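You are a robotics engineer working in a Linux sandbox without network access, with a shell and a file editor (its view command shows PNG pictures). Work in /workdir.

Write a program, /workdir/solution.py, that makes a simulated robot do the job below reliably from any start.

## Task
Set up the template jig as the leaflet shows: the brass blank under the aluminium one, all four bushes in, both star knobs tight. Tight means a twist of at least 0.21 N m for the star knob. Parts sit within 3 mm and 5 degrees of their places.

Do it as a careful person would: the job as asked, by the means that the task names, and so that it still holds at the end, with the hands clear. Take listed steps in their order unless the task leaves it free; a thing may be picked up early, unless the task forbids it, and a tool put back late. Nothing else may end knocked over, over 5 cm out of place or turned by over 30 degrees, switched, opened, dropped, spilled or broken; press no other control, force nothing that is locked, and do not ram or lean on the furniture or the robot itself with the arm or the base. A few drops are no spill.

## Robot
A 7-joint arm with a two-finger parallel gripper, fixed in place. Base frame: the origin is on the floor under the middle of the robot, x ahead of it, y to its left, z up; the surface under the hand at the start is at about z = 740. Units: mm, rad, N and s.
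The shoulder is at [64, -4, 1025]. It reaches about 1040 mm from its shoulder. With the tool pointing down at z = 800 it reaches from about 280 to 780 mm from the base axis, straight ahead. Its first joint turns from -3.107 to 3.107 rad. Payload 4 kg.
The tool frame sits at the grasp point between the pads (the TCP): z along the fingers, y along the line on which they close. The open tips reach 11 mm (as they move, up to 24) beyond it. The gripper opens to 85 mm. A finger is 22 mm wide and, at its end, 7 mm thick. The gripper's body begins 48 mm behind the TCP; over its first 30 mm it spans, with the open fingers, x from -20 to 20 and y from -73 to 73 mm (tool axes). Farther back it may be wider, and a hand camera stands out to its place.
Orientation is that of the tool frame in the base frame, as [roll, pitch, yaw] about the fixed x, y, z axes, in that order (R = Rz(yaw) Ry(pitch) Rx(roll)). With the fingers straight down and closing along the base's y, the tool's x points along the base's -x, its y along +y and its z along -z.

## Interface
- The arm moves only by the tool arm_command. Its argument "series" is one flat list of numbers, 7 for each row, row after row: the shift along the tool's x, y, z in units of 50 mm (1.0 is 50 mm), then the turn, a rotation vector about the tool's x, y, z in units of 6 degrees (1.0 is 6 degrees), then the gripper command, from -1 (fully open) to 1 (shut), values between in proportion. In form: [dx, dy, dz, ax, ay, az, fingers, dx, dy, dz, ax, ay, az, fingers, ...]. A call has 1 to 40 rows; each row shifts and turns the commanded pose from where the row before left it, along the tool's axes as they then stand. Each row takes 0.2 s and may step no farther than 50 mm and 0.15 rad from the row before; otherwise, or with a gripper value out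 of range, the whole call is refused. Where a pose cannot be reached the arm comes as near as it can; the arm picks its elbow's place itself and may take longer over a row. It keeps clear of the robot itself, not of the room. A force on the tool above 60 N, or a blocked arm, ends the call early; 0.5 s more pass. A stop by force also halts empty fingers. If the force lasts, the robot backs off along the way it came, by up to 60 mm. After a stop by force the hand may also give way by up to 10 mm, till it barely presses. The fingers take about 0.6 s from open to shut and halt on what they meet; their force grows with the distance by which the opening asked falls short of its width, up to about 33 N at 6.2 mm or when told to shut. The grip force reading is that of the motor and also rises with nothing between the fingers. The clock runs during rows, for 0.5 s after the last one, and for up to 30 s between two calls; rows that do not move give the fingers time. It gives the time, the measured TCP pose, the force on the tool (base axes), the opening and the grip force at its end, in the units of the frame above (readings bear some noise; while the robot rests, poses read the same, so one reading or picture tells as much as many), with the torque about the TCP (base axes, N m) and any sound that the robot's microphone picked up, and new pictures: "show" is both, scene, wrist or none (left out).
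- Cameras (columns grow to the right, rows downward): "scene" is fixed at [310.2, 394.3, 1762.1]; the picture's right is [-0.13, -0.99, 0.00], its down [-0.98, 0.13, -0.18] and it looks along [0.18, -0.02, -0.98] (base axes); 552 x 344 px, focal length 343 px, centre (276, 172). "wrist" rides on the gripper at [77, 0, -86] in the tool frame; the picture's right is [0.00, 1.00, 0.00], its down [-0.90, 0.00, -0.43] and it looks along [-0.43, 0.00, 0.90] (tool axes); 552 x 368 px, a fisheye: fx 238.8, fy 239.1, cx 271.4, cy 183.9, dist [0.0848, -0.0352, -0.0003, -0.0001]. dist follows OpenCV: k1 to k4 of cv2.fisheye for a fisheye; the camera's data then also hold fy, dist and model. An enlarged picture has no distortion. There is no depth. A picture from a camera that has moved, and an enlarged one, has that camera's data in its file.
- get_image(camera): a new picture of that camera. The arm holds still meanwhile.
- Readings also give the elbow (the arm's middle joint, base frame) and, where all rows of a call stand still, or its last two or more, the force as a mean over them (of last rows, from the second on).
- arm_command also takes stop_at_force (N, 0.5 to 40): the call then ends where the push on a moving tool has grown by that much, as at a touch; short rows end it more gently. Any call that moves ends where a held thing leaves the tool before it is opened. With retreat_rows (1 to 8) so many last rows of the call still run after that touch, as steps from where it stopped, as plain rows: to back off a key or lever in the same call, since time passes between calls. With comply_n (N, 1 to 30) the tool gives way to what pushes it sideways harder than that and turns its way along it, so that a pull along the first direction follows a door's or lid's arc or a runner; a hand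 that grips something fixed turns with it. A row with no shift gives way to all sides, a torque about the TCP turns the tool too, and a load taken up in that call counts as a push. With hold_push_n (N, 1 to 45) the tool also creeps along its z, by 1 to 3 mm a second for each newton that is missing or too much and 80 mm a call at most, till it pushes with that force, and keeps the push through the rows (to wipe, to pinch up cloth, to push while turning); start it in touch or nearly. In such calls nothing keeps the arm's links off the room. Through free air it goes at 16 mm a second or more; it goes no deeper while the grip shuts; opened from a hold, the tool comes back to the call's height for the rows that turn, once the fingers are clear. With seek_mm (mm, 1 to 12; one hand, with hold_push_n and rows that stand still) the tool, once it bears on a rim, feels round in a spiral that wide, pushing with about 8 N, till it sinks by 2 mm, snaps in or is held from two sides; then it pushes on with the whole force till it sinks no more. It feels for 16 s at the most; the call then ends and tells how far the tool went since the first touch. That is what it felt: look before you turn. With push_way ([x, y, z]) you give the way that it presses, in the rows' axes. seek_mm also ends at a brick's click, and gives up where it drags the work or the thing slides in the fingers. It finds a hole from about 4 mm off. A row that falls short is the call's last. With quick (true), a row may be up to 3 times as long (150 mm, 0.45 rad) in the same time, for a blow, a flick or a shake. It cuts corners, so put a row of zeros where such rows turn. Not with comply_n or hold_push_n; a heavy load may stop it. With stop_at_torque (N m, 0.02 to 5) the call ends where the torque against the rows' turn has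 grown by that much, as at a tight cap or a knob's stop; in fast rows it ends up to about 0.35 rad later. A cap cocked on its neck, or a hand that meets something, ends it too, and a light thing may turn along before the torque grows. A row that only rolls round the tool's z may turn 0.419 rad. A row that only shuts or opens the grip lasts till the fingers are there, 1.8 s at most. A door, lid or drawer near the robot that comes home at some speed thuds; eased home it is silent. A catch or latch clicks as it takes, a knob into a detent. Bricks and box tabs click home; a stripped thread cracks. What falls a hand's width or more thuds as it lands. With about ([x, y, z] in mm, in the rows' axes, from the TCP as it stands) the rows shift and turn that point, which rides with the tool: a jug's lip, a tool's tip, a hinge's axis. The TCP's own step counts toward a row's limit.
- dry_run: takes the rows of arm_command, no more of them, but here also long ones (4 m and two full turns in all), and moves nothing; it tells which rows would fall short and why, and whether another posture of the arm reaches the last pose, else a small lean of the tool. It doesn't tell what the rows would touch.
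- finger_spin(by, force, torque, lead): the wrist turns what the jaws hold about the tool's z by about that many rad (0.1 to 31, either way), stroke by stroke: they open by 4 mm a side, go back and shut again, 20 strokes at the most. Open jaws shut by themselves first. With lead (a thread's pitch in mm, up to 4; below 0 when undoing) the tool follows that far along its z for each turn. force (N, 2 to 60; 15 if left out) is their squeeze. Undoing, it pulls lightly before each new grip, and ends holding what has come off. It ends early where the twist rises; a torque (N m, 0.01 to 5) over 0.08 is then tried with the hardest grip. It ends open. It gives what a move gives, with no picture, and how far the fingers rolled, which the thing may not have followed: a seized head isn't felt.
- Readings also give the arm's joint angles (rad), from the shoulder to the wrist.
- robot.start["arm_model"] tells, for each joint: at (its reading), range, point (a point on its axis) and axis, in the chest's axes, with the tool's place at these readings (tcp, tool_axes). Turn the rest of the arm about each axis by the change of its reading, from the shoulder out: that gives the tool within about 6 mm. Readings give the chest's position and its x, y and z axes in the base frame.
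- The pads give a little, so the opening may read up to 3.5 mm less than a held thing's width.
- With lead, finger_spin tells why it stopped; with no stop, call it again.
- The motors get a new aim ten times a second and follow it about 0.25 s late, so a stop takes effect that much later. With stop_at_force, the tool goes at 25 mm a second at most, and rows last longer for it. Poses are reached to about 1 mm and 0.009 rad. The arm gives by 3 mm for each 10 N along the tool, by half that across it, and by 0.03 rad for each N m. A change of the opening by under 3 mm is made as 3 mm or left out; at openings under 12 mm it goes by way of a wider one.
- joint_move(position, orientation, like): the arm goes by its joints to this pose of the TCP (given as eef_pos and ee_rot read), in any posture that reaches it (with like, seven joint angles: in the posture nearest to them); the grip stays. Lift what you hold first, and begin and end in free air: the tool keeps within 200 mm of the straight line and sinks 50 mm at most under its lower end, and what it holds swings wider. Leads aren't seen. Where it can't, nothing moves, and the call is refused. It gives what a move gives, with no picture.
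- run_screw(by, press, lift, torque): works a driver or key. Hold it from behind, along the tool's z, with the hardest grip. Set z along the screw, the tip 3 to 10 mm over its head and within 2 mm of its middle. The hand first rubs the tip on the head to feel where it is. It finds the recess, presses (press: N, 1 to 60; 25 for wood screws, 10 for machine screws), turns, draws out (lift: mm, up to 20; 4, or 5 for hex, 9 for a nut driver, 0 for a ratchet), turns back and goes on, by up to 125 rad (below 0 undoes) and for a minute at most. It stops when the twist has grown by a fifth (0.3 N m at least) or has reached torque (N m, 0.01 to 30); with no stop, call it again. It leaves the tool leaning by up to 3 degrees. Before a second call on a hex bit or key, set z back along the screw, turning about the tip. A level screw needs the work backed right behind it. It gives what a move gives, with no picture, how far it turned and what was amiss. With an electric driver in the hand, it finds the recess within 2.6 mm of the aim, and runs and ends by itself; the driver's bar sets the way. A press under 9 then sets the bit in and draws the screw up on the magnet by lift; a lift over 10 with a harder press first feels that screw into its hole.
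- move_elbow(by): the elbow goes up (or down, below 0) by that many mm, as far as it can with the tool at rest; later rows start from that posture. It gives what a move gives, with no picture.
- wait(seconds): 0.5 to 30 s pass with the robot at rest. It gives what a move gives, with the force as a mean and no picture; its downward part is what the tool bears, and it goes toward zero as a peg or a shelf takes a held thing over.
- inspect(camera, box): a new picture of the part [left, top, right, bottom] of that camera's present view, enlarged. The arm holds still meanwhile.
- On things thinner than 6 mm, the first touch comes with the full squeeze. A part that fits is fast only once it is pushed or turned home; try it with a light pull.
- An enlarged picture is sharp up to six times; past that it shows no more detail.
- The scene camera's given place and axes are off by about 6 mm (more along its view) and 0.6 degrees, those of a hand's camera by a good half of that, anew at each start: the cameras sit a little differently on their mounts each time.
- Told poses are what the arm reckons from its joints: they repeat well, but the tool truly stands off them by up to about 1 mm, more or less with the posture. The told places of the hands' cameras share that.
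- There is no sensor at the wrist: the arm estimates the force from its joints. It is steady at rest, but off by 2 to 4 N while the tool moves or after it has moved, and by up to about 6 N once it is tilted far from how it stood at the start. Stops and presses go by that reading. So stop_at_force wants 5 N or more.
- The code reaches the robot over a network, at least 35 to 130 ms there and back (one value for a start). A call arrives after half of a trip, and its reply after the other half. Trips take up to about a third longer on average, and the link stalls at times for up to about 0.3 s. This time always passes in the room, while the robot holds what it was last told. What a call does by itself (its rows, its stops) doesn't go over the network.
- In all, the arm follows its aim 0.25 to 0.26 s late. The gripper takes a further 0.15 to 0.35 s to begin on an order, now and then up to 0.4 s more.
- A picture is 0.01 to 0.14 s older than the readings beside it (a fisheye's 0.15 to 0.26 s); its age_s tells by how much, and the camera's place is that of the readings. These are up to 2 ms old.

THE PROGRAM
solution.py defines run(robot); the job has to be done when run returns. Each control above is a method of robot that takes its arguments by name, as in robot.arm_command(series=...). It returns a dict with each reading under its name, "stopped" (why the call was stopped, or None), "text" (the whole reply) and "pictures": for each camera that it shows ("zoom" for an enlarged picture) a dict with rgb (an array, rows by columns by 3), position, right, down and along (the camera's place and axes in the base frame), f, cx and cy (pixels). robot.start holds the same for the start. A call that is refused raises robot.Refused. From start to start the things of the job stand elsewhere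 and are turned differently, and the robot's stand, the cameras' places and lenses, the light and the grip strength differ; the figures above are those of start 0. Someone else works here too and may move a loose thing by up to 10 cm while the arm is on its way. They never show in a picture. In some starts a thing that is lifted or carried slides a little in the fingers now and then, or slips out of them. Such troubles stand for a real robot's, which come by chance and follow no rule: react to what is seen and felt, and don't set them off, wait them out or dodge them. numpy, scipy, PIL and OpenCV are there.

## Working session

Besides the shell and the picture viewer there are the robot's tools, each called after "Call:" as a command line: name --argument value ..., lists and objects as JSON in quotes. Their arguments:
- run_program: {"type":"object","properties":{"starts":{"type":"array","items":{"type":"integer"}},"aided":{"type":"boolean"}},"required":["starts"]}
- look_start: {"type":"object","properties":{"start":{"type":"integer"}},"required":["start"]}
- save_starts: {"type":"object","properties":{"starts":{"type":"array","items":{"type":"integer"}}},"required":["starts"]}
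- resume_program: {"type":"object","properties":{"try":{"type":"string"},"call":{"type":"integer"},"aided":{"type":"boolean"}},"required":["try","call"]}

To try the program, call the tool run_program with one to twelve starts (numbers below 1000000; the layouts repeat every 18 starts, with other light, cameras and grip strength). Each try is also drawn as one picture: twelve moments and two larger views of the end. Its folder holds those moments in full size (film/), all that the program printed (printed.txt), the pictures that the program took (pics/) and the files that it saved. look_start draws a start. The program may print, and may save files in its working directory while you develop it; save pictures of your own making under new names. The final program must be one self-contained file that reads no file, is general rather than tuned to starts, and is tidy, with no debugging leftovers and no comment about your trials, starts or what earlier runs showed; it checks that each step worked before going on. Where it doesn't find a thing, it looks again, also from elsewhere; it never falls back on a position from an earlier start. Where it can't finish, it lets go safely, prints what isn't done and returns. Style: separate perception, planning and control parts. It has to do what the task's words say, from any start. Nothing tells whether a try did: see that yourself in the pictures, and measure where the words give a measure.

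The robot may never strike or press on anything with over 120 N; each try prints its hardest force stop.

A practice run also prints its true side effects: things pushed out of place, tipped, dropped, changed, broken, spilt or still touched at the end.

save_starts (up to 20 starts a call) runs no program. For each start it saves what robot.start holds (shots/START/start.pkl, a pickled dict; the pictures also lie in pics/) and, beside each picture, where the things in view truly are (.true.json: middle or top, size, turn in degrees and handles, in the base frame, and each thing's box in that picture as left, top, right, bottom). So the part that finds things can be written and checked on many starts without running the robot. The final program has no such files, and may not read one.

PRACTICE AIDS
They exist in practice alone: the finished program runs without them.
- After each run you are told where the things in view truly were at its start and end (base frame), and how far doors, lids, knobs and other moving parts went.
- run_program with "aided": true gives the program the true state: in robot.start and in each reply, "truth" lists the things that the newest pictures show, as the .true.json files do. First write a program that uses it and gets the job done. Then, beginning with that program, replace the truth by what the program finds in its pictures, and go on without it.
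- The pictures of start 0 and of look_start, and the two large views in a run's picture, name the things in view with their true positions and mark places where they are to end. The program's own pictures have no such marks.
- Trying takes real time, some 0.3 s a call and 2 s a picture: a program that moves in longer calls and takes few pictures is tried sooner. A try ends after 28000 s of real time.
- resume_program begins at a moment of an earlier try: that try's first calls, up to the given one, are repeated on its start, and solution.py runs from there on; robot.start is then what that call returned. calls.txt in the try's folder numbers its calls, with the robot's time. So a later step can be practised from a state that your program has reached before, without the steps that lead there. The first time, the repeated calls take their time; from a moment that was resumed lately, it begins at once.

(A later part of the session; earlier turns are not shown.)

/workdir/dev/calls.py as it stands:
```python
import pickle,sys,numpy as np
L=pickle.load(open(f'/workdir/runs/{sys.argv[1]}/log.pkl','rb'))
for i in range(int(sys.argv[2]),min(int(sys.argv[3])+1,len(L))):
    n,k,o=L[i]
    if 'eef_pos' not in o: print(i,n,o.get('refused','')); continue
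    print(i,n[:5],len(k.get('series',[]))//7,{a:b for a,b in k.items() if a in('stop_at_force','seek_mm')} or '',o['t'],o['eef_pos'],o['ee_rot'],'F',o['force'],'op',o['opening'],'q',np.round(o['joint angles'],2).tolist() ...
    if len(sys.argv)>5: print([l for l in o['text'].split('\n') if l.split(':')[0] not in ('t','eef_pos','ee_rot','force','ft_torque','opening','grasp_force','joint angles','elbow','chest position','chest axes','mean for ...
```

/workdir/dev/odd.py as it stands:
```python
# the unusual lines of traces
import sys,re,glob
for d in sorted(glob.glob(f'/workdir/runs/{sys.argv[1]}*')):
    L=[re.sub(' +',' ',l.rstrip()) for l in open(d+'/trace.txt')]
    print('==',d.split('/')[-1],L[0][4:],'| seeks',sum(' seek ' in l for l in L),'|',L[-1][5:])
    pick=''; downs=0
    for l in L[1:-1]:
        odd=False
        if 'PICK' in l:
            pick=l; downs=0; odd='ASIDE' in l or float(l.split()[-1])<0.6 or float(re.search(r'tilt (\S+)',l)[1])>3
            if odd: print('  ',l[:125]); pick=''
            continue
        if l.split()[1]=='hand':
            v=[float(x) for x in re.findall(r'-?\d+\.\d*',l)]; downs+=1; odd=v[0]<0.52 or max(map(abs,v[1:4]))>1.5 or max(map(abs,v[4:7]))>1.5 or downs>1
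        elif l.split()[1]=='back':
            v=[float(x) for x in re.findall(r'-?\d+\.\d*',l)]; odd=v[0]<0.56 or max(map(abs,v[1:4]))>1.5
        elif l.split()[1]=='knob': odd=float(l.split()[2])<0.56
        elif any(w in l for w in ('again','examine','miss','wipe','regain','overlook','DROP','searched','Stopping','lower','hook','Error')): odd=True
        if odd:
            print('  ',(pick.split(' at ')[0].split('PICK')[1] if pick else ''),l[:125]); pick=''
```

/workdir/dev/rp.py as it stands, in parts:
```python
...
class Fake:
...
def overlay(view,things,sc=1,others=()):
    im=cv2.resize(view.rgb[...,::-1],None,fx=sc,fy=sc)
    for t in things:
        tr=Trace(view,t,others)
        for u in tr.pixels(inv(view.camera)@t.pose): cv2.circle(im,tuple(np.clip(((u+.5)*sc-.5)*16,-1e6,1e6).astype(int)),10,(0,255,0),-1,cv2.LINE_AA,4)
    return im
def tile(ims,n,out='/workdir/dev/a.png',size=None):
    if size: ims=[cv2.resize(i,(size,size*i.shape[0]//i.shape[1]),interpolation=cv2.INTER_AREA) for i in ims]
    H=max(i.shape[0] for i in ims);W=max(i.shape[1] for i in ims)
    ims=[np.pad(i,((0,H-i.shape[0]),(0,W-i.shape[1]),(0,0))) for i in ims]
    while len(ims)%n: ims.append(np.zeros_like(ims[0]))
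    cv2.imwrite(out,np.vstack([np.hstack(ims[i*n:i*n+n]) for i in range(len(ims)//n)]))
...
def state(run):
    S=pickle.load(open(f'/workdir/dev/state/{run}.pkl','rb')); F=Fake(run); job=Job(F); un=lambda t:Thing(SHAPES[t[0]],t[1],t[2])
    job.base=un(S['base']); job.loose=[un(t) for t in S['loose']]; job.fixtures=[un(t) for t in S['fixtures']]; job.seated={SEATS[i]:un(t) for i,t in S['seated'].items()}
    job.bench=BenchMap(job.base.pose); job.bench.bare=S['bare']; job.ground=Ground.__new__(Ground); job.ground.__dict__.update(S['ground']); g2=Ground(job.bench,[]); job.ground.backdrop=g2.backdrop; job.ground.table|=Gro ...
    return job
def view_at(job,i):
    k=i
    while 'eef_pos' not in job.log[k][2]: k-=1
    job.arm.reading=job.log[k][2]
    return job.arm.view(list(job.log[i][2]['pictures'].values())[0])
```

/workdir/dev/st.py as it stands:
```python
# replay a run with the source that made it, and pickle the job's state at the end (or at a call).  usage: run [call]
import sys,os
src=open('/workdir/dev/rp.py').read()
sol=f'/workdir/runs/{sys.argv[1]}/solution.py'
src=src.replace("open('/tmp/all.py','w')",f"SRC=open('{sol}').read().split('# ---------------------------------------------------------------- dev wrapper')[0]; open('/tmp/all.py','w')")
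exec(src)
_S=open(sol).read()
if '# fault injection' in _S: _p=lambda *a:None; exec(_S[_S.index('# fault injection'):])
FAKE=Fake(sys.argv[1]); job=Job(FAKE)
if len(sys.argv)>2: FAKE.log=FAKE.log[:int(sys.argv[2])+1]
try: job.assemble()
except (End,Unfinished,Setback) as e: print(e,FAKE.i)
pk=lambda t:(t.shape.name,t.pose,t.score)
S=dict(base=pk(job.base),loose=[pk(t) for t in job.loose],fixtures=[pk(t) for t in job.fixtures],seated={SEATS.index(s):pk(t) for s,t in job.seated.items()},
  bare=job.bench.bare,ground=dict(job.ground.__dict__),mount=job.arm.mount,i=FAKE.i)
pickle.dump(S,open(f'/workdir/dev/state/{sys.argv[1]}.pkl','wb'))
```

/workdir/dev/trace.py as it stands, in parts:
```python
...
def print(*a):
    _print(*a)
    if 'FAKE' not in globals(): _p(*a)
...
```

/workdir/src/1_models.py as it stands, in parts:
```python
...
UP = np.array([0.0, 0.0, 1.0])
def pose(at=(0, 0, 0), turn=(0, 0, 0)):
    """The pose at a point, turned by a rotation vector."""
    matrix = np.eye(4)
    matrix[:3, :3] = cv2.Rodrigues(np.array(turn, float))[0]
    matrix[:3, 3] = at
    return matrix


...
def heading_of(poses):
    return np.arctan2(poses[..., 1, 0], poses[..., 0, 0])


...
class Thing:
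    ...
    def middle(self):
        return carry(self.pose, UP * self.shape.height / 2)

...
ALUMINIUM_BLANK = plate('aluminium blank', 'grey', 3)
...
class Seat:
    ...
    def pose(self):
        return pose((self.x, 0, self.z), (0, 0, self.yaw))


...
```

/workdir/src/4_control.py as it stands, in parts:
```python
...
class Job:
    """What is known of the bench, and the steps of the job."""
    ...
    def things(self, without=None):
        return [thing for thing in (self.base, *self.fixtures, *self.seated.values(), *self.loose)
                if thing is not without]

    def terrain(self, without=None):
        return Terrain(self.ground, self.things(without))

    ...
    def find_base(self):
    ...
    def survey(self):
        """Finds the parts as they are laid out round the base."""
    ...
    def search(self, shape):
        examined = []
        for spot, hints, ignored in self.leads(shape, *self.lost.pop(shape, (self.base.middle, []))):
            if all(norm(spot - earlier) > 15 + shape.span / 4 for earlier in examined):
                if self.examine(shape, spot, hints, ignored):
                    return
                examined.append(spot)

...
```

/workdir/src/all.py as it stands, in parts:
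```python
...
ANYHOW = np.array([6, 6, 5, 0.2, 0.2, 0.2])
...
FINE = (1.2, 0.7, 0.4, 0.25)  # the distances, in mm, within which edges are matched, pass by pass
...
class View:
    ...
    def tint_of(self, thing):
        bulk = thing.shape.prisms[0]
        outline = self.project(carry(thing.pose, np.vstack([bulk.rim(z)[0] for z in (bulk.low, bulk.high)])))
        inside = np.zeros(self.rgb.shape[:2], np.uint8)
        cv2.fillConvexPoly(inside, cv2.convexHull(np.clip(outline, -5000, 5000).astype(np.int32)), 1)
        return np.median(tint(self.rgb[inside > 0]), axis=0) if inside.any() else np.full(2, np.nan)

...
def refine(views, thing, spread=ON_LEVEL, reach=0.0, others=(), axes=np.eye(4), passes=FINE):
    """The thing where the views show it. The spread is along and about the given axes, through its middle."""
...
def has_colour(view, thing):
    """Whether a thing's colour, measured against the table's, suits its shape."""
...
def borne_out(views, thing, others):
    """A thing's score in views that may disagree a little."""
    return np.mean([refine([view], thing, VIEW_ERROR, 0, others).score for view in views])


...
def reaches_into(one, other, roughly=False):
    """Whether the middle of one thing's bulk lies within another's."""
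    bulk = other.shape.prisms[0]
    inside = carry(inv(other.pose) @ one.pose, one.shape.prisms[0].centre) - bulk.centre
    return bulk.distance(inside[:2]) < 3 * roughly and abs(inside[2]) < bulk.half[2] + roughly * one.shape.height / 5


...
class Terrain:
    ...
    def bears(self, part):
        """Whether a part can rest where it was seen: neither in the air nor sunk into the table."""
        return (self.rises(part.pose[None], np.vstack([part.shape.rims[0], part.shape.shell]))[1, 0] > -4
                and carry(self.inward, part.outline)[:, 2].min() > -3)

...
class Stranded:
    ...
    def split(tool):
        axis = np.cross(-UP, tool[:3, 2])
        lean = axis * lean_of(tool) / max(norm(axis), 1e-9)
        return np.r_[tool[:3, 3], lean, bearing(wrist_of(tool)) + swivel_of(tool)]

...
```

```bash
cd /workdir && python3 dev/calls.py 038_start117 0 12 | cut -c1-150; cat > /tmp/t.py <<'E'
exec(open('/workdir/dev/rp.py').read())
_pr=propose
def propose(view,shape,*a,**k):
    o=_pr(view,shape,*a,**k); OUT.append((view,o[0])); print('   ',o[0].middle.round(),round(np.degrees(heading_of(o[0].pose))),round(o[0].score,2),end=''); return o
for d in sorted(glob.glob('/workdir/runs/03[58]_*')):
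    OUT=[]; F=Fake(d.split('/')[-1]); job=Job(F); print(d[-8:],end='')
    try: job.find_base()
    except (Unfinished,End) as e: print(e,end='')
    print()
    if '117' in d: tile([overlay(v,[t]) for v,t in OUT[:2]],2)
E
python3 /tmp/t.py
```

```text
0 start 0  0.0 [87.0, 430.5, 1108.1] [-3.141, 0.0, -3.141] F [0.0, 0.0, 0.0] op 85.3 q  
1 get_image 
2 arm_c 12  5.0 [471.7, 281.8, 1070.7] [3.14, -0.003, -3.14] F [-1.6, 0.2, -1.6] op 85.3 q  
3 joint 0  15.1 [471.8, 281.9, 1071.8] [-3.14, 0.004, 0.0] F [-0.7, -1.8, -0.4] op 85.3 q  
4 arm_c 2  16.1 [471.9, 281.9, 1071.7] [-3.14, 0.004, 0.0] F [-0.6, -1.8, -0.4] op 85.3 q  
5 get_image 
6 joint 0  18.9 [77.9, 298.5, 1074.9] [3.138, -0.002, 1.506] F [-0.1, -0.3, -0.3] op 85.3 q  
7 arm_c 2  19.9 [78.6, 299.1, 1075.0] [3.14, -0.002, 1.505] F [0.0, -0.1, -0.3] op 85.3 q  
8 get_image 
9 arm_c 12  25.0 [471.1, 282.1, 1070.5] [3.142, 0.0, 1.503] F [-2.3, -1.7, 0.2] op 85.3 q  
10 joint 0  29.9 [471.4, 282.2, 1071.5] [-3.14, 0.0, 0.005] F [-0.7, -0.6, -0.5] op 85.3 q  
11 arm_c 2  30.9 [471.5, 282.2, 1071.5] [-3.14, 0.0, 0.005] F [-0.8, -0.6, -0.5] op 85.3 q  
12 get_image 
start100    [498. 258. 771.] 90 0.88    [498. 262. 771.] 89 0.65
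start101    [504. 213. 771.] 90 0.63    [502. 207. 771.] 89 0.83
start102    [510. 267. 771.] 90 0.75    [500. 261. 771.] 89 0.83
start103    [483. 213. 771.] 90 0.87    [505. 213. 771.] 89 0.85
start104    [ 267. -492.  771.] 0 0.77    [ 259. -500.  771.] 0 0.84
start105    [ 267. -501.  771.] 0 0.5    [ 255. -505.  771.] 0 0.98
start106    [486. 264. 771.] 90 0.89    [498. 260. 771.] 91 0.75
start107    [ 252. -498.  771.] 0 0.87    [ 262. -500.  771.] 0 1.0
start108    [498. 255. 771.] 90 0.45    [504. 263. 771.] 89 0.75
start109    [ 267. -486.  771.] 0 0.65    [ 267. -504.  771.] 0 1.03
start110    [ 237. -747.  771.] 177 0.3    [ 273. -444.  771.] 0 0.62    [ 261. -450.  771.] 0 0.95
start111    [ 297. -465.  771.] 0 0.52    [ 309. -455.  771.] 0 0.91
start112    [504. 261. 771.] 90 0.8    [496. 259. 771.] 91 0.87
start113    [501. 258. 771.] 90 0.79    [501. 264. 771.] 89 0.85
start114    [ 318. -507.  771.] 0 1.0    [ 314. -497.  771.] 0 1.1
start115    [ 255. -483.  771.] 0 0.86    [ 261. -501.  771.] 0 0.95
start116    [ 303. -459.  771.] 0 0.84    [ 307. -453.  771.] 0 0.85
start117    [498. 282. 771.] 90 0.95    [506. 264. 771.] 91 0.52    [498. 282. 771.] 90 0.94    [506. 264. 771.] 91 0.5    [498. 282. 771.] 90 0.95    [506. 262. 771.] 91 0.52    [498. 282. 771.] 90 0.94    [506. 264. 771.] 91 0.53the base is nowhere to be seen
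start118    [492. 279. 771.] 90 0.88    [500. 261. 771.] 89 0.71
start119    [501. 219. 771.] 90 0.63    [501. 207. 771.] 91 0.76
start120    [498. 276. 771.] 90 0.78    [502. 262. 771.] 89 0.85
start121    [504. 219. 771.] 90 0.9    [504. 209. 771.] 91 0.71
start128    [ 258. -447.  771.] 0 0.57    [ 258. -451.  771.] 0 0.83
start129    [ 315. -456.  771.] 0 1.0    [ 311. -456.  771.] 0 1.04
```

View /workdir/dev/a.png

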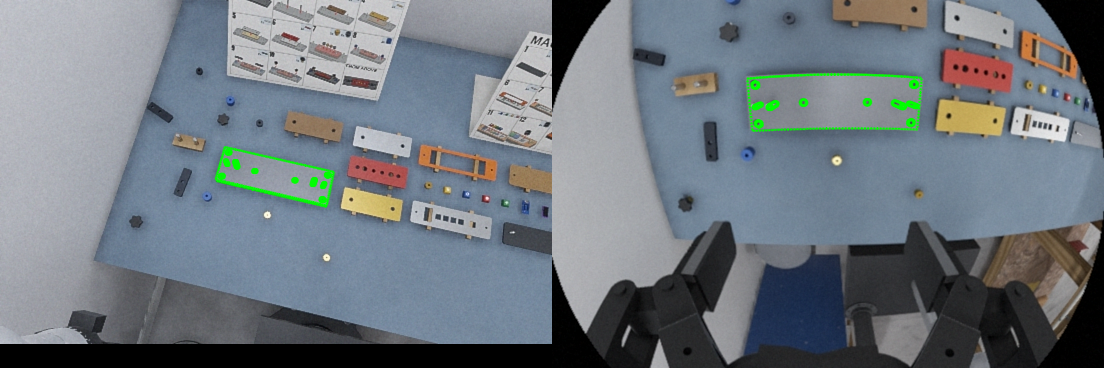

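```bash
cd /workdir && cat > dev/marg.py <<'E'
import glob,re,sys
for d in sorted(glob.glob(f'/workdir/runs/{sys.argv[1]}*')):
    T=open(d+'/trace.txt').read()
    b=re.search(r'base .*? (\S+)\n',T)
    if not b or 'survey' not in T: continue
    sv=sorted((float(x[1]),x[0].strip()) for x in re.findall(r'([a-z ]+):(\d\.\d+)',re.search(r'survey(.*)',T)[1]))
    P=sorted((float(x[1]),x[0][:8]) for x in re.findall(r'PICK (.*?) at .*sight (\S+)',T))
    B=sorted((float(x[1]),x[0][:8]) for x in re.findall(r'PICK (.*?) at (?:(?!PICK).)*?back (\S+)',T,re.S))
    H=sorted((float(x[1]),x[0][:8]) for x in re.findall(r'PICK (.*?) at (?:(?!PICK).)*?hand (\S+)',T,re.S))
    f=lambda L,n:' '.join(f'{s:.2f}{m[:5]}' for s,m in L[:n])
    print(d[-3:],b[1],len(sv),'sv',f(sv,3),'| sight',f(P,1),'| hand',f(H,1),'| back',f(B,2),'| knob',re.findall(r'knob (\d\S+)',T))
E
python3 dev/marg.py '03[58]'; for r in 118 115 128; do python3 dev/odd.py 038_start$r | cut -c1-140 | grep -v "searched; truth\|Trying" | head -24; done
```

```text
100 0.62 18 sv 0.50locat 0.50locat 0.50pin h | sight 0.68large | hand 0.65locat | back 0.70heel  0.71drill | knob []
102 0.69 18 sv 0.54locat 0.54locat 0.54pin h | sight 0.77star  | hand 0.60star  | back 0.68strap 0.73large | knob ['0.69', '0.74']
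103 0.64 18 sv 0.57locat 0.57locat 0.57pin h | sight 0.70locat | hand 0.65locat | back 0.69backi 0.74locat | knob []
104 0.62 19 sv 0.52locat 0.52locat 0.52pin h | sight 0.70heel  | hand 0.57locat | back 0.66strap 0.68star  | knob ['0.63', '0.66']
105 0.65 18 sv 0.57locat 0.57locat 0.57pin h | sight 0.73star  | hand 0.62star  | back 0.70star  0.74backi | knob ['0.68', '0.67']
106 0.65 18 sv 0.52locat 0.52locat 0.52pin h | sight 0.60large | hand 0.56locat | back 0.69heel  0.69star  | knob ['0.61', '0.64']
107 0.61 17 sv 0.49locat 0.49locat 0.49pin h | sight 0.66heel  | hand 0.55locat | back 0.64large 0.66star  | knob ['0.59', '0.60']
108 0.69 18 sv 0.56locat 0.56locat 0.56pin h | sight 0.75heel  | hand 0.65star  | back 0.76star  0.77drill | knob ['0.70', '0.75']
109 0.69 18 sv 0.58locat 0.58locat 0.58pin h | sight 0.81star  | hand 0.66star  | back 0.78star  0.80drill | knob ['0.69', '0.76']
110 0.66 18 sv 0.59strap 0.62locat 0.62locat | sight 0.65heel  | hand 0.58star  | back 0.66star  0.67star  | knob ['0.62', '0.63']
111 0.58 18 sv 0.52locat 0.52locat 0.52pin h | sight 0.63star  | hand 0.58star  | back 0.65large 0.65star  | knob ['0.63', '0.65']
112 0.66 18 sv 0.51locat 0.51locat 0.51pin h | sight 0.57star  | hand 0.49star  | back 0.61star  0.68large | knob ['0.64', '0.70']
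113 0.64 18 sv 0.55locat 0.55locat 0.55pin h | sight 0.73star  | hand 0.63star  | back 0.73heel  0.74backi | knob ['0.71', '0.70']
114 0.7 18 sv 0.58locat 0.58locat 0.58pin h | sight 0.79star  | hand 0.66star  | back 0.78locat 0.78locat | knob ['0.74', '0.74']
115 0.55 18 sv 0.56locat 0.56locat 0.56pin h | sight 0.74locat | hand 0.62locat | back 0.71locat 0.79backi | knob []
116 0.62 18 sv 0.51locat 0.51locat 0.51pin h | sight 0.76heel  | hand 0.60star  | back 0.72star  0.75backi | knob ['0.63', '0.67']
== 038_start118 base [501.7 259.89 739.31] -89.6 0.61 | seeks 0 | alls 67 real 263 cpu 61
    #44 examine locating pin [502. 207. 766.] h1 -> none 0.24
    #46 overlook [502. 207. 749.] True
    #52 examine locating pin [445. 213. 749.] h0 -> [444.58 213.58 744.02] 0.47 tilt 89.0
    #55 wipe [17.32 -9.99 0. ] [438.5 184.1 764.1] [-4.8, 1.3, 3.8]
    #56 miss locating pin [445. 214. 744.] 0.68
    #58 overlook [462. 204. 749.] True
    #64 examine locating pin [450. 214. 749.] h0 -> [451.91 213.02 744.16] 0.54 tilt 89.4
    #64 Stopping: the locating pin lies where the hand cannot get at it.
== 038_start115 base [ 259.51 -502.16 740.66] -179.8 0.55 | seeks 1 | calls 436 real 2282 cpu 903
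    #22 regain [-1.35 0.8 0.61 1.64 2.12 -1.25 -0.73] -> [-1.17 0.36 0.04 1.68 -0.01 1.1 0.02]
    #112 examine aluminium blank [ 260. -502. 767.] h1 -> none 0.21
    #114 overlook [ 260. -503. 751.] True
    #120 examine aluminium blank [ 246. -563. 751.] h0 -> [ 254.02 -554.03 755.03] 0.77 tilt 27.0
    #123 wipe [ 0.03 -55. 0. ] [ 267.5 -566.8 789. ] [-1.6, 0.4, 1.1]
    #124 miss aluminium blank [ 254. -554. 755.] 0.50
    #126 overlook [ 254. -609. 751.] True
    #132 examine aluminium blank [ 255. -562. 751.] h0 -> [ 253.83 -561.67 751.54] 0.79 tilt 20.5
    #135 wipe [ 72.17 -34.51 0. ] [ 234.4 -574.9 780.5] [-1.6, -0.2, 1.6]
    #136 miss aluminium blank [ 254. -562. 752.] 0.69
    #138 overlook [ 326. -596. 751.] True
    #145 examine aluminium blank [ 281. -575. 742.] h1 -> [ 280.95 -575.31 741. ] 0.90 tilt 0.7
    #148 wipe [-49.34 -24.3 0. ] [ 324.2 -591.4 764.4] [0.7, 1.6, 4.4]
    #149 miss aluminium blank [ 281. -575. 741.] 0.66
    #152 overlook [ 232. -599. 751.] True
    #158 examine aluminium blank [ 236. -579. 742.] h1 -> none 0.00
    #164 examine aluminium blank [ 110. -583. 751.] h0 -> none 0.30
    #166 overlook [ 160. -523. 751.] True
    #172 examine aluminium blank [ 153. -581. 751.] h0 -> none 0.31
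    #174 overlook [ 160. -703. 751.] True
    #180 examine aluminium blank [ 82. -792. 751.] h0 -> none 0.00
    #182 overlook [ 360. -522. 751.] True
    #188 examine aluminium blank [ 131. -520. 751.] h0 -> none 0.26
== 038_start128 base [ 260.11 -450.92 739.27] -179.8 0.64 | seeks 0 | calls 164 real 426 cpu 84
    #28 regain [-3.05 0.8 -2.01 2.15 0.79 1.32 -0.53] -> [-1.15 0.37 0.01 1.68 -0.01 1.1 0.01]
    #138 examine small bush [ 249. -452. 776.] h1 -> none 0.17
    #140 overlook [ 249. -452. 749.] True
    #146 examine small bush [ 267. -531. 748.] h1 -> [ 267.47 -533.64 749.04] 0.71 tilt 180.0
   #148 PICK small bush at [ 267.08 -533.99 749.1 ] tilt 180.0 cost 9.3 lean 48.0/42.0 play 6.0 short 4.6 ASIDE sight 0.75
    #155 overlook [ 365. -421. 749.] True
    #161 examine small bush [ 347. -442. 749.] h0 -> [ 347.74 -440.14 764.59] 0.71 tilt 180.0
    #161 Stopping: the small bush lies where the hand cannot get at it.Traceback (most recent call last):
  File "/workdir/dev/marg.py", line 9, in <module>
    H=sorted((float(x[1]),x[0][:8]) for x in re.findall(r'PICK (.*?) at (?:(?!PICK).)*?hand (\S+)',T,re.S))
  File "/workdir/dev/marg.py", line 9, in <genexpr>
    H=sorted((float(x[1]),x[0][:8]) for x in re.findall(r'PICK (.*?) at (?:(?!PICK).)*?hand (\S+)',T,re.S))
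              ~~~~~^^^^^^
ValueError: could not convert string to float: 'cannot'
```

```bash
cd /workdir && sed -i 's/?hand (\\S+)/?  hand (\\S+)/' dev/marg.py; (python3 dev/st.py 038_start118 | tail -1 ; python3 dev/st.py 038_start128 | tail -1) & python3 dev/st.py 038_start115 152 | tail -1; wait; cat > /tmp/t.py <<'E'
exec(open('/tmp/d.py').read())
job=state('038_start115')
V=[view_at(job,i) for i in range(153,159) if job.log[i][0]=='inspect']
t=Thing(ALUMINIUM_BLANK,pose((236,-578,740.5),UP*np.radians(177)))
t=refine(V,t,ANYHOW,8,job.things(),passes=(3,2,*FINE)); print(t.middle,t.score,borne_out(V,t,job.things()),job.terrain().bears(t),[o.shape.name for o in job.things() if reaches_into(t,o)])
for v in V: print(v.tint_of(t),v.table_tint,has_colour(v,t))
tile([overlay(v,[t]) for v in V],3,size=400)
E
python3 /tmp/t.py
```

```text
the locating pin lies where the hand cannot get at it 64
log ended 153
the small bush lies where the hand cannot get at it 161
[ 235.88 -578.66  740.68] 0.5539015421881096 0.8753704426029526 False []
[-0.02  0.01] [-0.13  0.1 ] True
[-0.02  0.01] [-0.13  0.1 ] True
[-0.02  0.  ] [-0.13  0.1 ] True
```

View /workdir/dev/a.png

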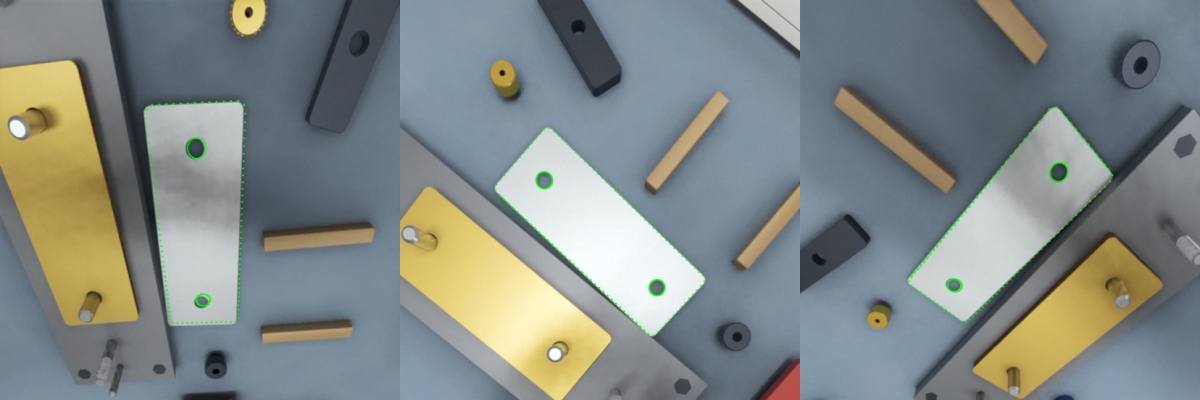

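```bash
cd /workdir; ls; ls dev dev/state src; wc -l src/*; cat dev/build.sh; cat dev/ed.py
```

```text
dev
pics
runs
shots
solution.py
src
start0
dev:
a.png
b.png
build.sh
calls.py
ed.py
exp1.py
exp2.py
exp3.py
exp4.py
exp5.py
exp6.py
exp7.py
exp8.py
geo.py
inject.py
lib.py
m_scene0.png
m_scene1.png
m_wrist0.png
m_wrist1.png
marg.py
mkres.py
mo.py
mont.py
odd.py
pic.py
pics.py
pnp.pkl
rp.py
show.py
st.py
state
t1.py
t2.py
t3.py
t4.py
tp1.py
tp10.py
tp11.py
tp2.py
tp3.py
tp4.py
tp5.py
tp6.py
tp7.py
tp8.py
tp9.py
trace.py
vers
wrap.py

dev/state:
022_start10.pkl
022_start3.pkl
022_start7.pkl
022_start8.pkl
022_start9.pkl
023_start12.pkl
023_start13.pkl
023_start15.pkl
023_start16.pkl
023_start17.pkl
023_start7.pkl
023_start8.pkl
023_start9.pkl
024_start12.pkl
024_start13.pkl
024_start15.pkl
024_start8.pkl
035_start100.pkl
035_start101.pkl
035_start103.pkl
035_start104.pkl
038_start115.pkl
038_start118.pkl
038_start128.pkl

src:
1_models.py
2_perception.py
3_planning.py
4_control.py
all.py
   385 src/1_models.py
   468 src/2_perception.py
   387 src/3_planning.py
   551 src/4_control.py
  1791 src/all.py
  3582 total
#!/bin/bash
cd /workdir; cat src/[1-4]_*.py > src/all.py
if [ "$1" = final ]; then cp src/all.py solution.py; else cat src/all.py dev/wrap.py $1 > solution.py; fi
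python3 -c "import ast;ast.parse(open('/workdir/solution.py').read())"; wc -l solution.py
def edit(f,*pairs):
    p='/workdir/src/'+{1:'1_models.py',2:'2_perception.py',3:'3_planning.py',4:'4_control.py'}[f]; s=open(p).read()
    for a,b in zip(pairs[::2],pairs[1::2]):
        assert s.count(a)==1,(s.count(a),a)
        s=s.replace(a,b)
    open(p,'w').write(s)
def swap(f,start,end,new):
    p='/workdir/src/'+{1:'1_models.py',2:'2_perception.py',3:'3_planning.py',4:'4_control.py'}[f]; s=open(p).read()
    assert s.count(start)==1,(s.count(start),start)
    i=s.index(start); j=s.index(end,i+1) if end else len(s)
    open(p,'w').write(s[:i]+new+s[j:])
```

```bash
cd /workdir; cat src/1_models.py
```

```text
"""Sets up the template jig as its leaflet shows.

  geometry    poses, and the solids that everything is built from
  models      the parts of the kit, their seats on the base, and the hand
  perception  finds parts by their edges in the pictures, and maps the bench
  planning    chooses grasps, viewpoints and routes that are in reach and clear
  control     moves the arm, and checks each step of the job

Units are mm, rad and N. A pose is a 4 x 4 matrix, in the robot's base frame unless told otherwise.
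"""
from dataclasses import dataclass
from functools import cached_property, lru_cache
from itertools import product

import cv2
import numpy as np
from numpy.linalg import inv, norm
from scipy.optimize import least_squares
from scipy.spatial.transform import Rotation


class Setback(Exception):
    """A step did not work, but may if it is tried afresh."""


class Unfinished(Exception):
    """The job cannot go on."""


# ======================================================================================== geometry

UP = np.array([0.0, 0.0, 1.0])


def pose(at=(0, 0, 0), turn=(0, 0, 0)):
    """The pose at a point, turned by a rotation vector."""
    matrix = np.eye(4)
    matrix[:3, :3] = cv2.Rodrigues(np.array(turn, float))[0]
    matrix[:3, 3] = at
    return matrix


def rolled(angle):
    return pose(turn=(angle, 0, 0))


def pitched(angle):
    return pose(turn=(0, angle, 0))


def yawed(angle):
    return pose(turn=(0, 0, angle))


def raised(poses, height):
    return pose((0, 0, height)) @ poses


def carry(poses, points):
    """Points of a frame as seen from outside it; takes one pose or a stack of them."""
    moved = np.asarray(points) @ poses[..., :3, :3].swapaxes(-1, -2)
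    return moved + (poses[:3, 3] if poses.ndim == 2 else poses[:, None, :3, 3])


def turn_of(matrix):
    return Rotation.from_matrix(matrix[..., :3, :3]).as_rotvec()


def heading_of(poses):
    return np.arctan2(poses[..., 1, 0], poses[..., 0, 0])


def nudged(start, by, axes):
    """A pose shifted and turned by six numbers, along and about the axes of another frame."""
    return axes @ pose(by[:3], by[3:6]) @ inv(axes) @ start


def wrap(angle):
    return (angle + np.pi) % (2 * np.pi) - np.pi


class Prism:
    """An upright block with rounded corners, given by its half sizes."""
    SKIN = 0.15  # a line of sight may graze it this deeply

    def __init__(self, half_x, half_y, low, high, corner=0.0, x=0.0, y=0.0):
        self.half = np.array([half_x, half_y, (high - low) / 2])
        self.centre = np.array([x, y, (low + high) / 2])
        self.low, self.high, self.corner = low, high, corner

    def distance(self, xy):
        """How far points, given from the centre, lie outside the outline."""
        over = np.abs(xy) - self.half[:2] + self.corner
        return norm(np.maximum(over, 0), axis=-1) + np.minimum(over.max(-1), 0) - self.corner

    def contour(self, angles):
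        ways = np.stack([np.cos(angles), np.sin(angles)], 1)
        return np.sign(ways) * (self.half[:2] - self.corner) + self.corner * ways

    def rim(self, z, spacing=None):
        """Points and tangents spread evenly round the outline, at a height."""
        loop = self.contour((np.arange(241) + 0.5) * np.pi / 120)
        run = np.r_[0, np.cumsum(norm(np.diff(loop, axis=0), axis=1))]
        count = int(np.ceil(run[-1] / spacing if spacing else 5 * np.sqrt(run[-1])))

        def along(offset):
            at = ((np.arange(count) + 0.5) * run[-1] / count + offset) % run[-1]
            return np.stack([np.interp(at, run, loop[:, 0]) + self.centre[0],
                             np.interp(at, run, loop[:, 1]) + self.centre[1], np.full(count, z)], 1)

        tangents = along(0.2) - along(-0.2)
        return along(0), tangents / norm(tangents, axis=1, keepdims=True)

    def flanks(self, eye):
        """Points on the two lines where a cylinder's side turns away from the eye."""
        away = eye[:2] - self.centre[:2]
        if self.corner < self.half[0] or norm(away) <= self.corner:
            return np.zeros((0, 3))
        angles = np.arctan2(away[1], away[0]) + np.array([-1, 1]) * np.arccos(self.corner / norm(away))
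        heights = np.arange(self.low + 1.5, self.high - 1, 2.0)
        feet = self.contour(angles) + self.centre[:2]
        return np.array([[*foot, z] for foot in feet for z in heights]).reshape(-1, 3)

    def hides(self, points, eye):
        """Whether the block lies between each point and the eye."""
        start, way = points - self.centre, eye - points + 1e-9
        first, second = (self.SKIN - self.half - start) / way, (self.half - self.SKIN - start) / way
        enter = np.maximum(np.minimum(first, second).max(1), 0)
        leave = np.minimum(np.maximum(first, second).min(1), 1)
        hidden = enter < leave
        if hidden.any():
            steps = np.linspace(enter[hidden], leave[hidden], 9)[..., None]
            hidden[hidden] = self.distance(start[hidden, :2] + steps * way[hidden, :2]).min(0) < -self.SKIN
        return hidden

    def shell(self, spacing):
        """Points all over the block's sides and through the middle of its ends."""
        heights = np.linspace(self.low, self.high, int(np.ceil(2 * self.half[2] / spacing)) + 1)
        ends = [self.centre + [0, 0, side * self.half[2]] for side in (-1, 1)]
        corners = self.contour(np.pi * np.array([0.25, 0.75, 1.25, 1.75])) + self.centre[:2]
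        return np.vstack([self.rim(z, spacing)[0] for z in heights] + ends
                         + [[*corner, z] for corner in corners for z in heights])


class Star(Prism):
    """An upright block with six lobes, from its radius along x and its radius along y."""

    def __init__(self, radius_x, radius_y, low, high, x=0.0, y=0.0):
        outer = max(radius_x, radius_y)
        super().__init__(outer, outer, low, high, 0.0, x, y)
        self.mean, self.wave = (radius_x + radius_y) / 2, (radius_x - radius_y) / 2

    def radius(self, angles):
        return self.mean + self.wave * np.cos(6 * angles)

    def distance(self, xy):
        return norm(xy, axis=-1) - self.radius(np.arctan2(xy[..., 1], xy[..., 0]))

    def contour(self, angles):
        return self.radius(angles)[:, None] * np.stack([np.cos(angles), np.sin(angles)], 1)


def cylinder(radius, low, high, x=0.0, y=0.0):
    return Prism(radius, radius, low, high, radius, x, y)


# ========================================================================================== models

@dataclass(frozen=True, eq=False)
class Grip:
    """A pair of opposite faces to hold a part by."""
    width: float
    frame: np.ndarray  # midway between the faces, with y across them
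    half_x: float      # half the size of the faces; nought where the pads meet a round side
    half_z: float
    cost: float


def by_sides(width, low, high, half_length=0.0, heading=0.0, cost=0.0):
    return Grip(width, pose((0, 0, (low + high) / 2), (0, 0, heading)), half_length, (high - low) / 2, cost)


def by_ends(height, half_x, half_y):
    """The last resort for a part that lies toppled against something."""
    return Grip(height, pose((0, 0, height / 2), (-np.pi / 2, 0, 0)), half_x, half_y, 5)


@dataclass(eq=False)
class Shape:
    """A kind of thing. Its frame lies in the middle of its underside, with z up as it is fitted."""
    name: str
    prisms: list          # the bulkiest comes first
    holes: tuple = ()
    colour: str = None
    turns: int = 1        # how many turns about z look alike
    flips: bool = False   # whether it looks alike upside down
    stands: tuple = (0,)  # how high over the table it may be found upright, the usual first
    tilts: tuple = ()     # the degrees by which it can lie toppled
    grips: tuple = ()
    skews: tuple = (0,)   # the angles by which the jaws may come down askew, to turn it square as they close
    drop: float = 0.0     # how far it may slide into its seat by its own weight
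    sure: float = 0.5     # the score from which it counts as seen

    @cached_property
    def height(self):
        return max(prism.high for prism in self.prisms)

    @cached_property
    def rims(self):
        rims = [block.rim(z) for block in (*self.prisms, *self.holes) for z in (block.low, block.high)]
        return np.vstack([points for points, _ in rims]), np.vstack([tangents for _, tangents in rims])

    @cached_property
    def radius(self):
        return norm(self.rims[0][:, :2], axis=1).max()

    @cached_property
    def span(self):
        """How far it reaches from its middle."""
        return norm(self.rims[0] - UP * self.height / 2, axis=1).max()

    @cached_property
    def shell(self):
        return np.vstack([prism.shell(8) for prism in self.prisms])

    @cached_property
    def symmetries(self):
        sides = [np.eye(4)] + [pose((0, 0, self.height), (np.pi, 0, 0))] * self.flips
        return np.array([side @ yawed(2 * np.pi * i / self.turns) for side in sides for i in range(self.turns)])

    def rest(self, tilt):
        """The pose in which it lies on the plane z = 0, tilted by some degrees, over the origin."""
        lying = rolled(np.radians(tilt)) @ pose((0, 0, -self.height / 2))
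        return raised(lying, -carry(lying, self.rims[0])[:, 2].min())

    def hides(self, points, eye):
        return np.any([prism.hides(points, eye) for prism in self.prisms], axis=0)

    def edges(self, eye):
        """Points and tangents of the edges that show from a point in the shape's frame."""
        flanks = np.vstack([prism.flanks(eye) for prism in self.prisms])
        points = np.vstack([self.rims[0], flanks])
        tangents = np.vstack([self.rims[1], np.tile(UP, (len(flanks), 1))])
        shown = ~self.hides(points, eye)
        return points[shown], tangents[shown]


@dataclass(eq=False)
class Thing:
    shape: Shape
    pose: np.ndarray
    score: float = 0.0  # the share of its edges that the pictures bear out

    @property
    def middle(self):
        return carry(self.pose, UP * self.shape.height / 2)

    @property
    def tilt(self):
        upness = np.clip(self.pose[2, 2], -1, 1)
        return np.arccos(abs(upness) if self.shape.flips else upness)

    @property
    def outline(self):
        return carry(self.pose, self.shape.rims[0])

    @property
    def seen(self):
        return self.score > self.shape.sure

    def nearest(self, goal):
        """Of the poses that look alike, the one that is turned least from a goal."""
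        alike = self.pose @ self.shape.symmetries
        return alike[norm(turn_of(inv(goal) @ alike), axis=1).argmin()]

    def hides(self, points, eye):
        inward = inv(self.pose)
        return self.shape.hides(carry(inward, points), carry(inward, eye))


ROUND = 24  # the turns in which a round part is offered to the planner
SIDES = (1, -1)
PIN_X, STUD_X, PEG_X, SOCKET_X = 53.0, 100.0, 126.0, 22.0
STUD_TOP, PEG_TOP, BATTEN_HEIGHT, PIN_FOOT = 62.7, 50.6, 12.0, 4.5


def plate(name, colour, thickness, bores=()):
    holes = [cylinder(radius, 0, thickness, side * x) for x, radius in ((PIN_X, 5.45), *bores) for side in SIDES]
    return Shape(name, [Prism(75, 28, 0, thickness, 4)], holes, colour, turns=2, flips=True,
                 stands=(BATTEN_HEIGHT, 0), grips=[by_sides(56, 0, thickness, 71)], drop=7, sure=0.65)


def bush(name, colour, head, shank, bore):
    prisms = [cylinder(head, 8, 17.4), cylinder(head - 0.6, 12, 18), cylinder(shank, 1, 8), cylinder(shank - 1, 0, 4)]
    return Shape(name, prisms, [cylinder(bore, 0, 18)], colour, turns=ROUND, tilts=(66, 90, 180),
                 grips=[by_sides(2 * head, 8, 18), by_ends(18, 3, 3)], drop=3)


BASE = Shape(
    'base',
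    [Prism(145, 45, 0, 16)]
    + [cylinder(radius, 16, top, side * x) for side in SIDES
       for x, radius, top in ((STUD_X, 4, STUD_TOP - 1), (STUD_X, 3, STUD_TOP),
                              (PEG_X, 3, PEG_TOP - 1.2), (PEG_X, 1.8, PEG_TOP))]
    + [Star(5.33, 6.0, 16, 16.8, x * 132.2, y * 33.1) for x, y in product(SIDES, SIDES)],
    [cylinder(5.25, PIN_FOOT, 16, side * PIN_X) for side in SIDES], turns=2)
HOLDER = Shape('pin holder', [Prism(39, 15.5, 0, 20)], [cylinder(5.8, 4, 20, side * SOCKET_X) for side in SIDES],
               'wood', turns=2, sure=0.4)
BATTENS = Shape('battens', [Prism(5, 39, 0, BATTEN_HEIGHT, x=side * 37.5) for side in SIDES])  # under each plate
PIN = Shape('locating pin', [cylinder(5, 1.5, 43.5), cylinder(3.5, 0, 45)], turns=ROUND, flips=True,
            stands=(), tilts=(90,), grips=[by_sides(10, 21, 45), by_ends(45, 3, 3)], drop=3, sure=0.45)
BOARD = plate('backing board', 'wood', 6)
BRASS_BLANK = plate('brass blank', 'brass', 3)
ALUMINIUM_BLANK = plate('aluminium blank', 'grey', 3)
TEMPLATE = plate('drill template', 'red', 8, ((34, 6.85), (11, 5.0)))
PLATES = (BOARD, BRASS_BLANK, ALUMINIUM_BLANK, TEMPLATE)
LARGE_BUSH = bush('large bush', 'grey', 9.5, 6.5, 3.4)
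SMALL_BUSH = bush('small bush', None, 8.0, 4.7, 1.95)
THUMB_NUT = Shape('thumb nut', [cylinder(9, 2.6, 11.8), cylinder(8.5, 6, 12.5)], [cylinder(2.85, 0, 12.5)],
                  'brass', turns=ROUND)  # of another kit, and much like a bush
SPACER = Shape('heel spacer', [cylinder(11, 0, 20)], [cylinder(3.4, 0, 20)], 'blue', turns=ROUND, flips=True,
               tilts=(90,), grips=[by_sides(22, 0, 20), by_ends(20, 8, 8)], drop=6)
CLAMP = Shape('strap clamp', [Prism(37, 11, 0, 10, 3)], [cylinder(4.73, 0, 10), cylinder(3.7, 0, 10, 26)], 'grey',
              flips=True, tilts=(90,), skews=(0, 0.2, -0.2), drop=4,
              grips=[by_sides(22, 0, 10, 30), by_sides(22, 0, 10, 30, np.pi), by_ends(10, 30, 11),
                     by_sides(74, 0, 10, 7, np.pi / 2, 2), by_sides(74, 0, 10, 7, -np.pi / 2, 2)])
KNOB = Shape('star knob', [Star(16.3, 12.2, 18, 28.7), cylinder(8, 0, 18)], (), 'grey',
             turns=6, tilts=(69, 90, 180), drop=3,
             grips=[by_sides(29.4, 17, 29, 8), by_sides(32.6, 17, 29, 0, np.pi / 2, 3), by_ends(28.7, 6, 6)])


@dataclass(frozen=True)
class Seat:
    """Where a part belongs, in the base's frame."""
    shape: Shape
    x: float
    z: float
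    yaw: float = 0.0

    @property
    def pose(self):
        return pose((self.x, 0, self.z), (0, 0, self.yaw))


KNOB_TRAVEL = 7.7  # from where a knob rests on the end of the thread down to the clamp
SEATS = (  # in the leaflet's order
    *(Seat(PIN, side * PIN_X, PIN_FOOT) for side in SIDES),
    Seat(BOARD, 0, 16),
    Seat(BRASS_BLANK, 0, 22),
    Seat(ALUMINIUM_BLANK, 0, 25),
    Seat(TEMPLATE, 0, 28),
    *(Seat(SMALL_BUSH, side * 11, 28) for side in SIDES),
    *(Seat(LARGE_BUSH, side * 34, 28) for side in SIDES),
    *(Seat(SPACER, side * PEG_X, 16) for side in SIDES),
    *(Seat(CLAMP, side * STUD_X, 36, np.arccos(side)) for side in SIDES),
    *(Seat(KNOB, side * STUD_X, 46 + KNOB_TRAVEL) for side in SIDES),
)

FULL_OPENING = 85.0
PAD_HALF = 11.0


def finger_tip(opening):
    """How far the fingers reach beyond the TCP: they swing on links, and so advance as they shut."""
    return np.sqrt(57.15 ** 2 - (opening / 2 - 5.1) ** 2) - 32.2


def finger_prisms(opening, play=0.0):
    """Pads, finger backs and knuckles in the tool frame, swept over some more opening on each side."""
    tip = finger_tip(opening)
    return [Prism(half_x, (thick + play) / 2, tip - back, tip - front, y=side * (opening + thick + play) / 2)
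            for half_x, thick, front, back in ((PAD_HALF, 7, 0, 37), (9, 14, 7, 37), (20, 28, 37, 65))
            for side in SIDES]


PALM = Prism(20, 73, -100, -42)
WRIST = [cylinder(52, -360, -92),                 # the wrist itself
         Prism(26, 23, -130, -78, x=81),          # the camera
         Prism(32, 56, -170, -129, 20, x=60),     # the vision module
         Prism(16, 24, -135, -78, x=-43)]         # the cable box


def hand_at(tool, opening):
    """What the wrist camera sees of the hand."""
    return Thing(Shape('hand', finger_prisms(opening) + [PALM]), tool)
```

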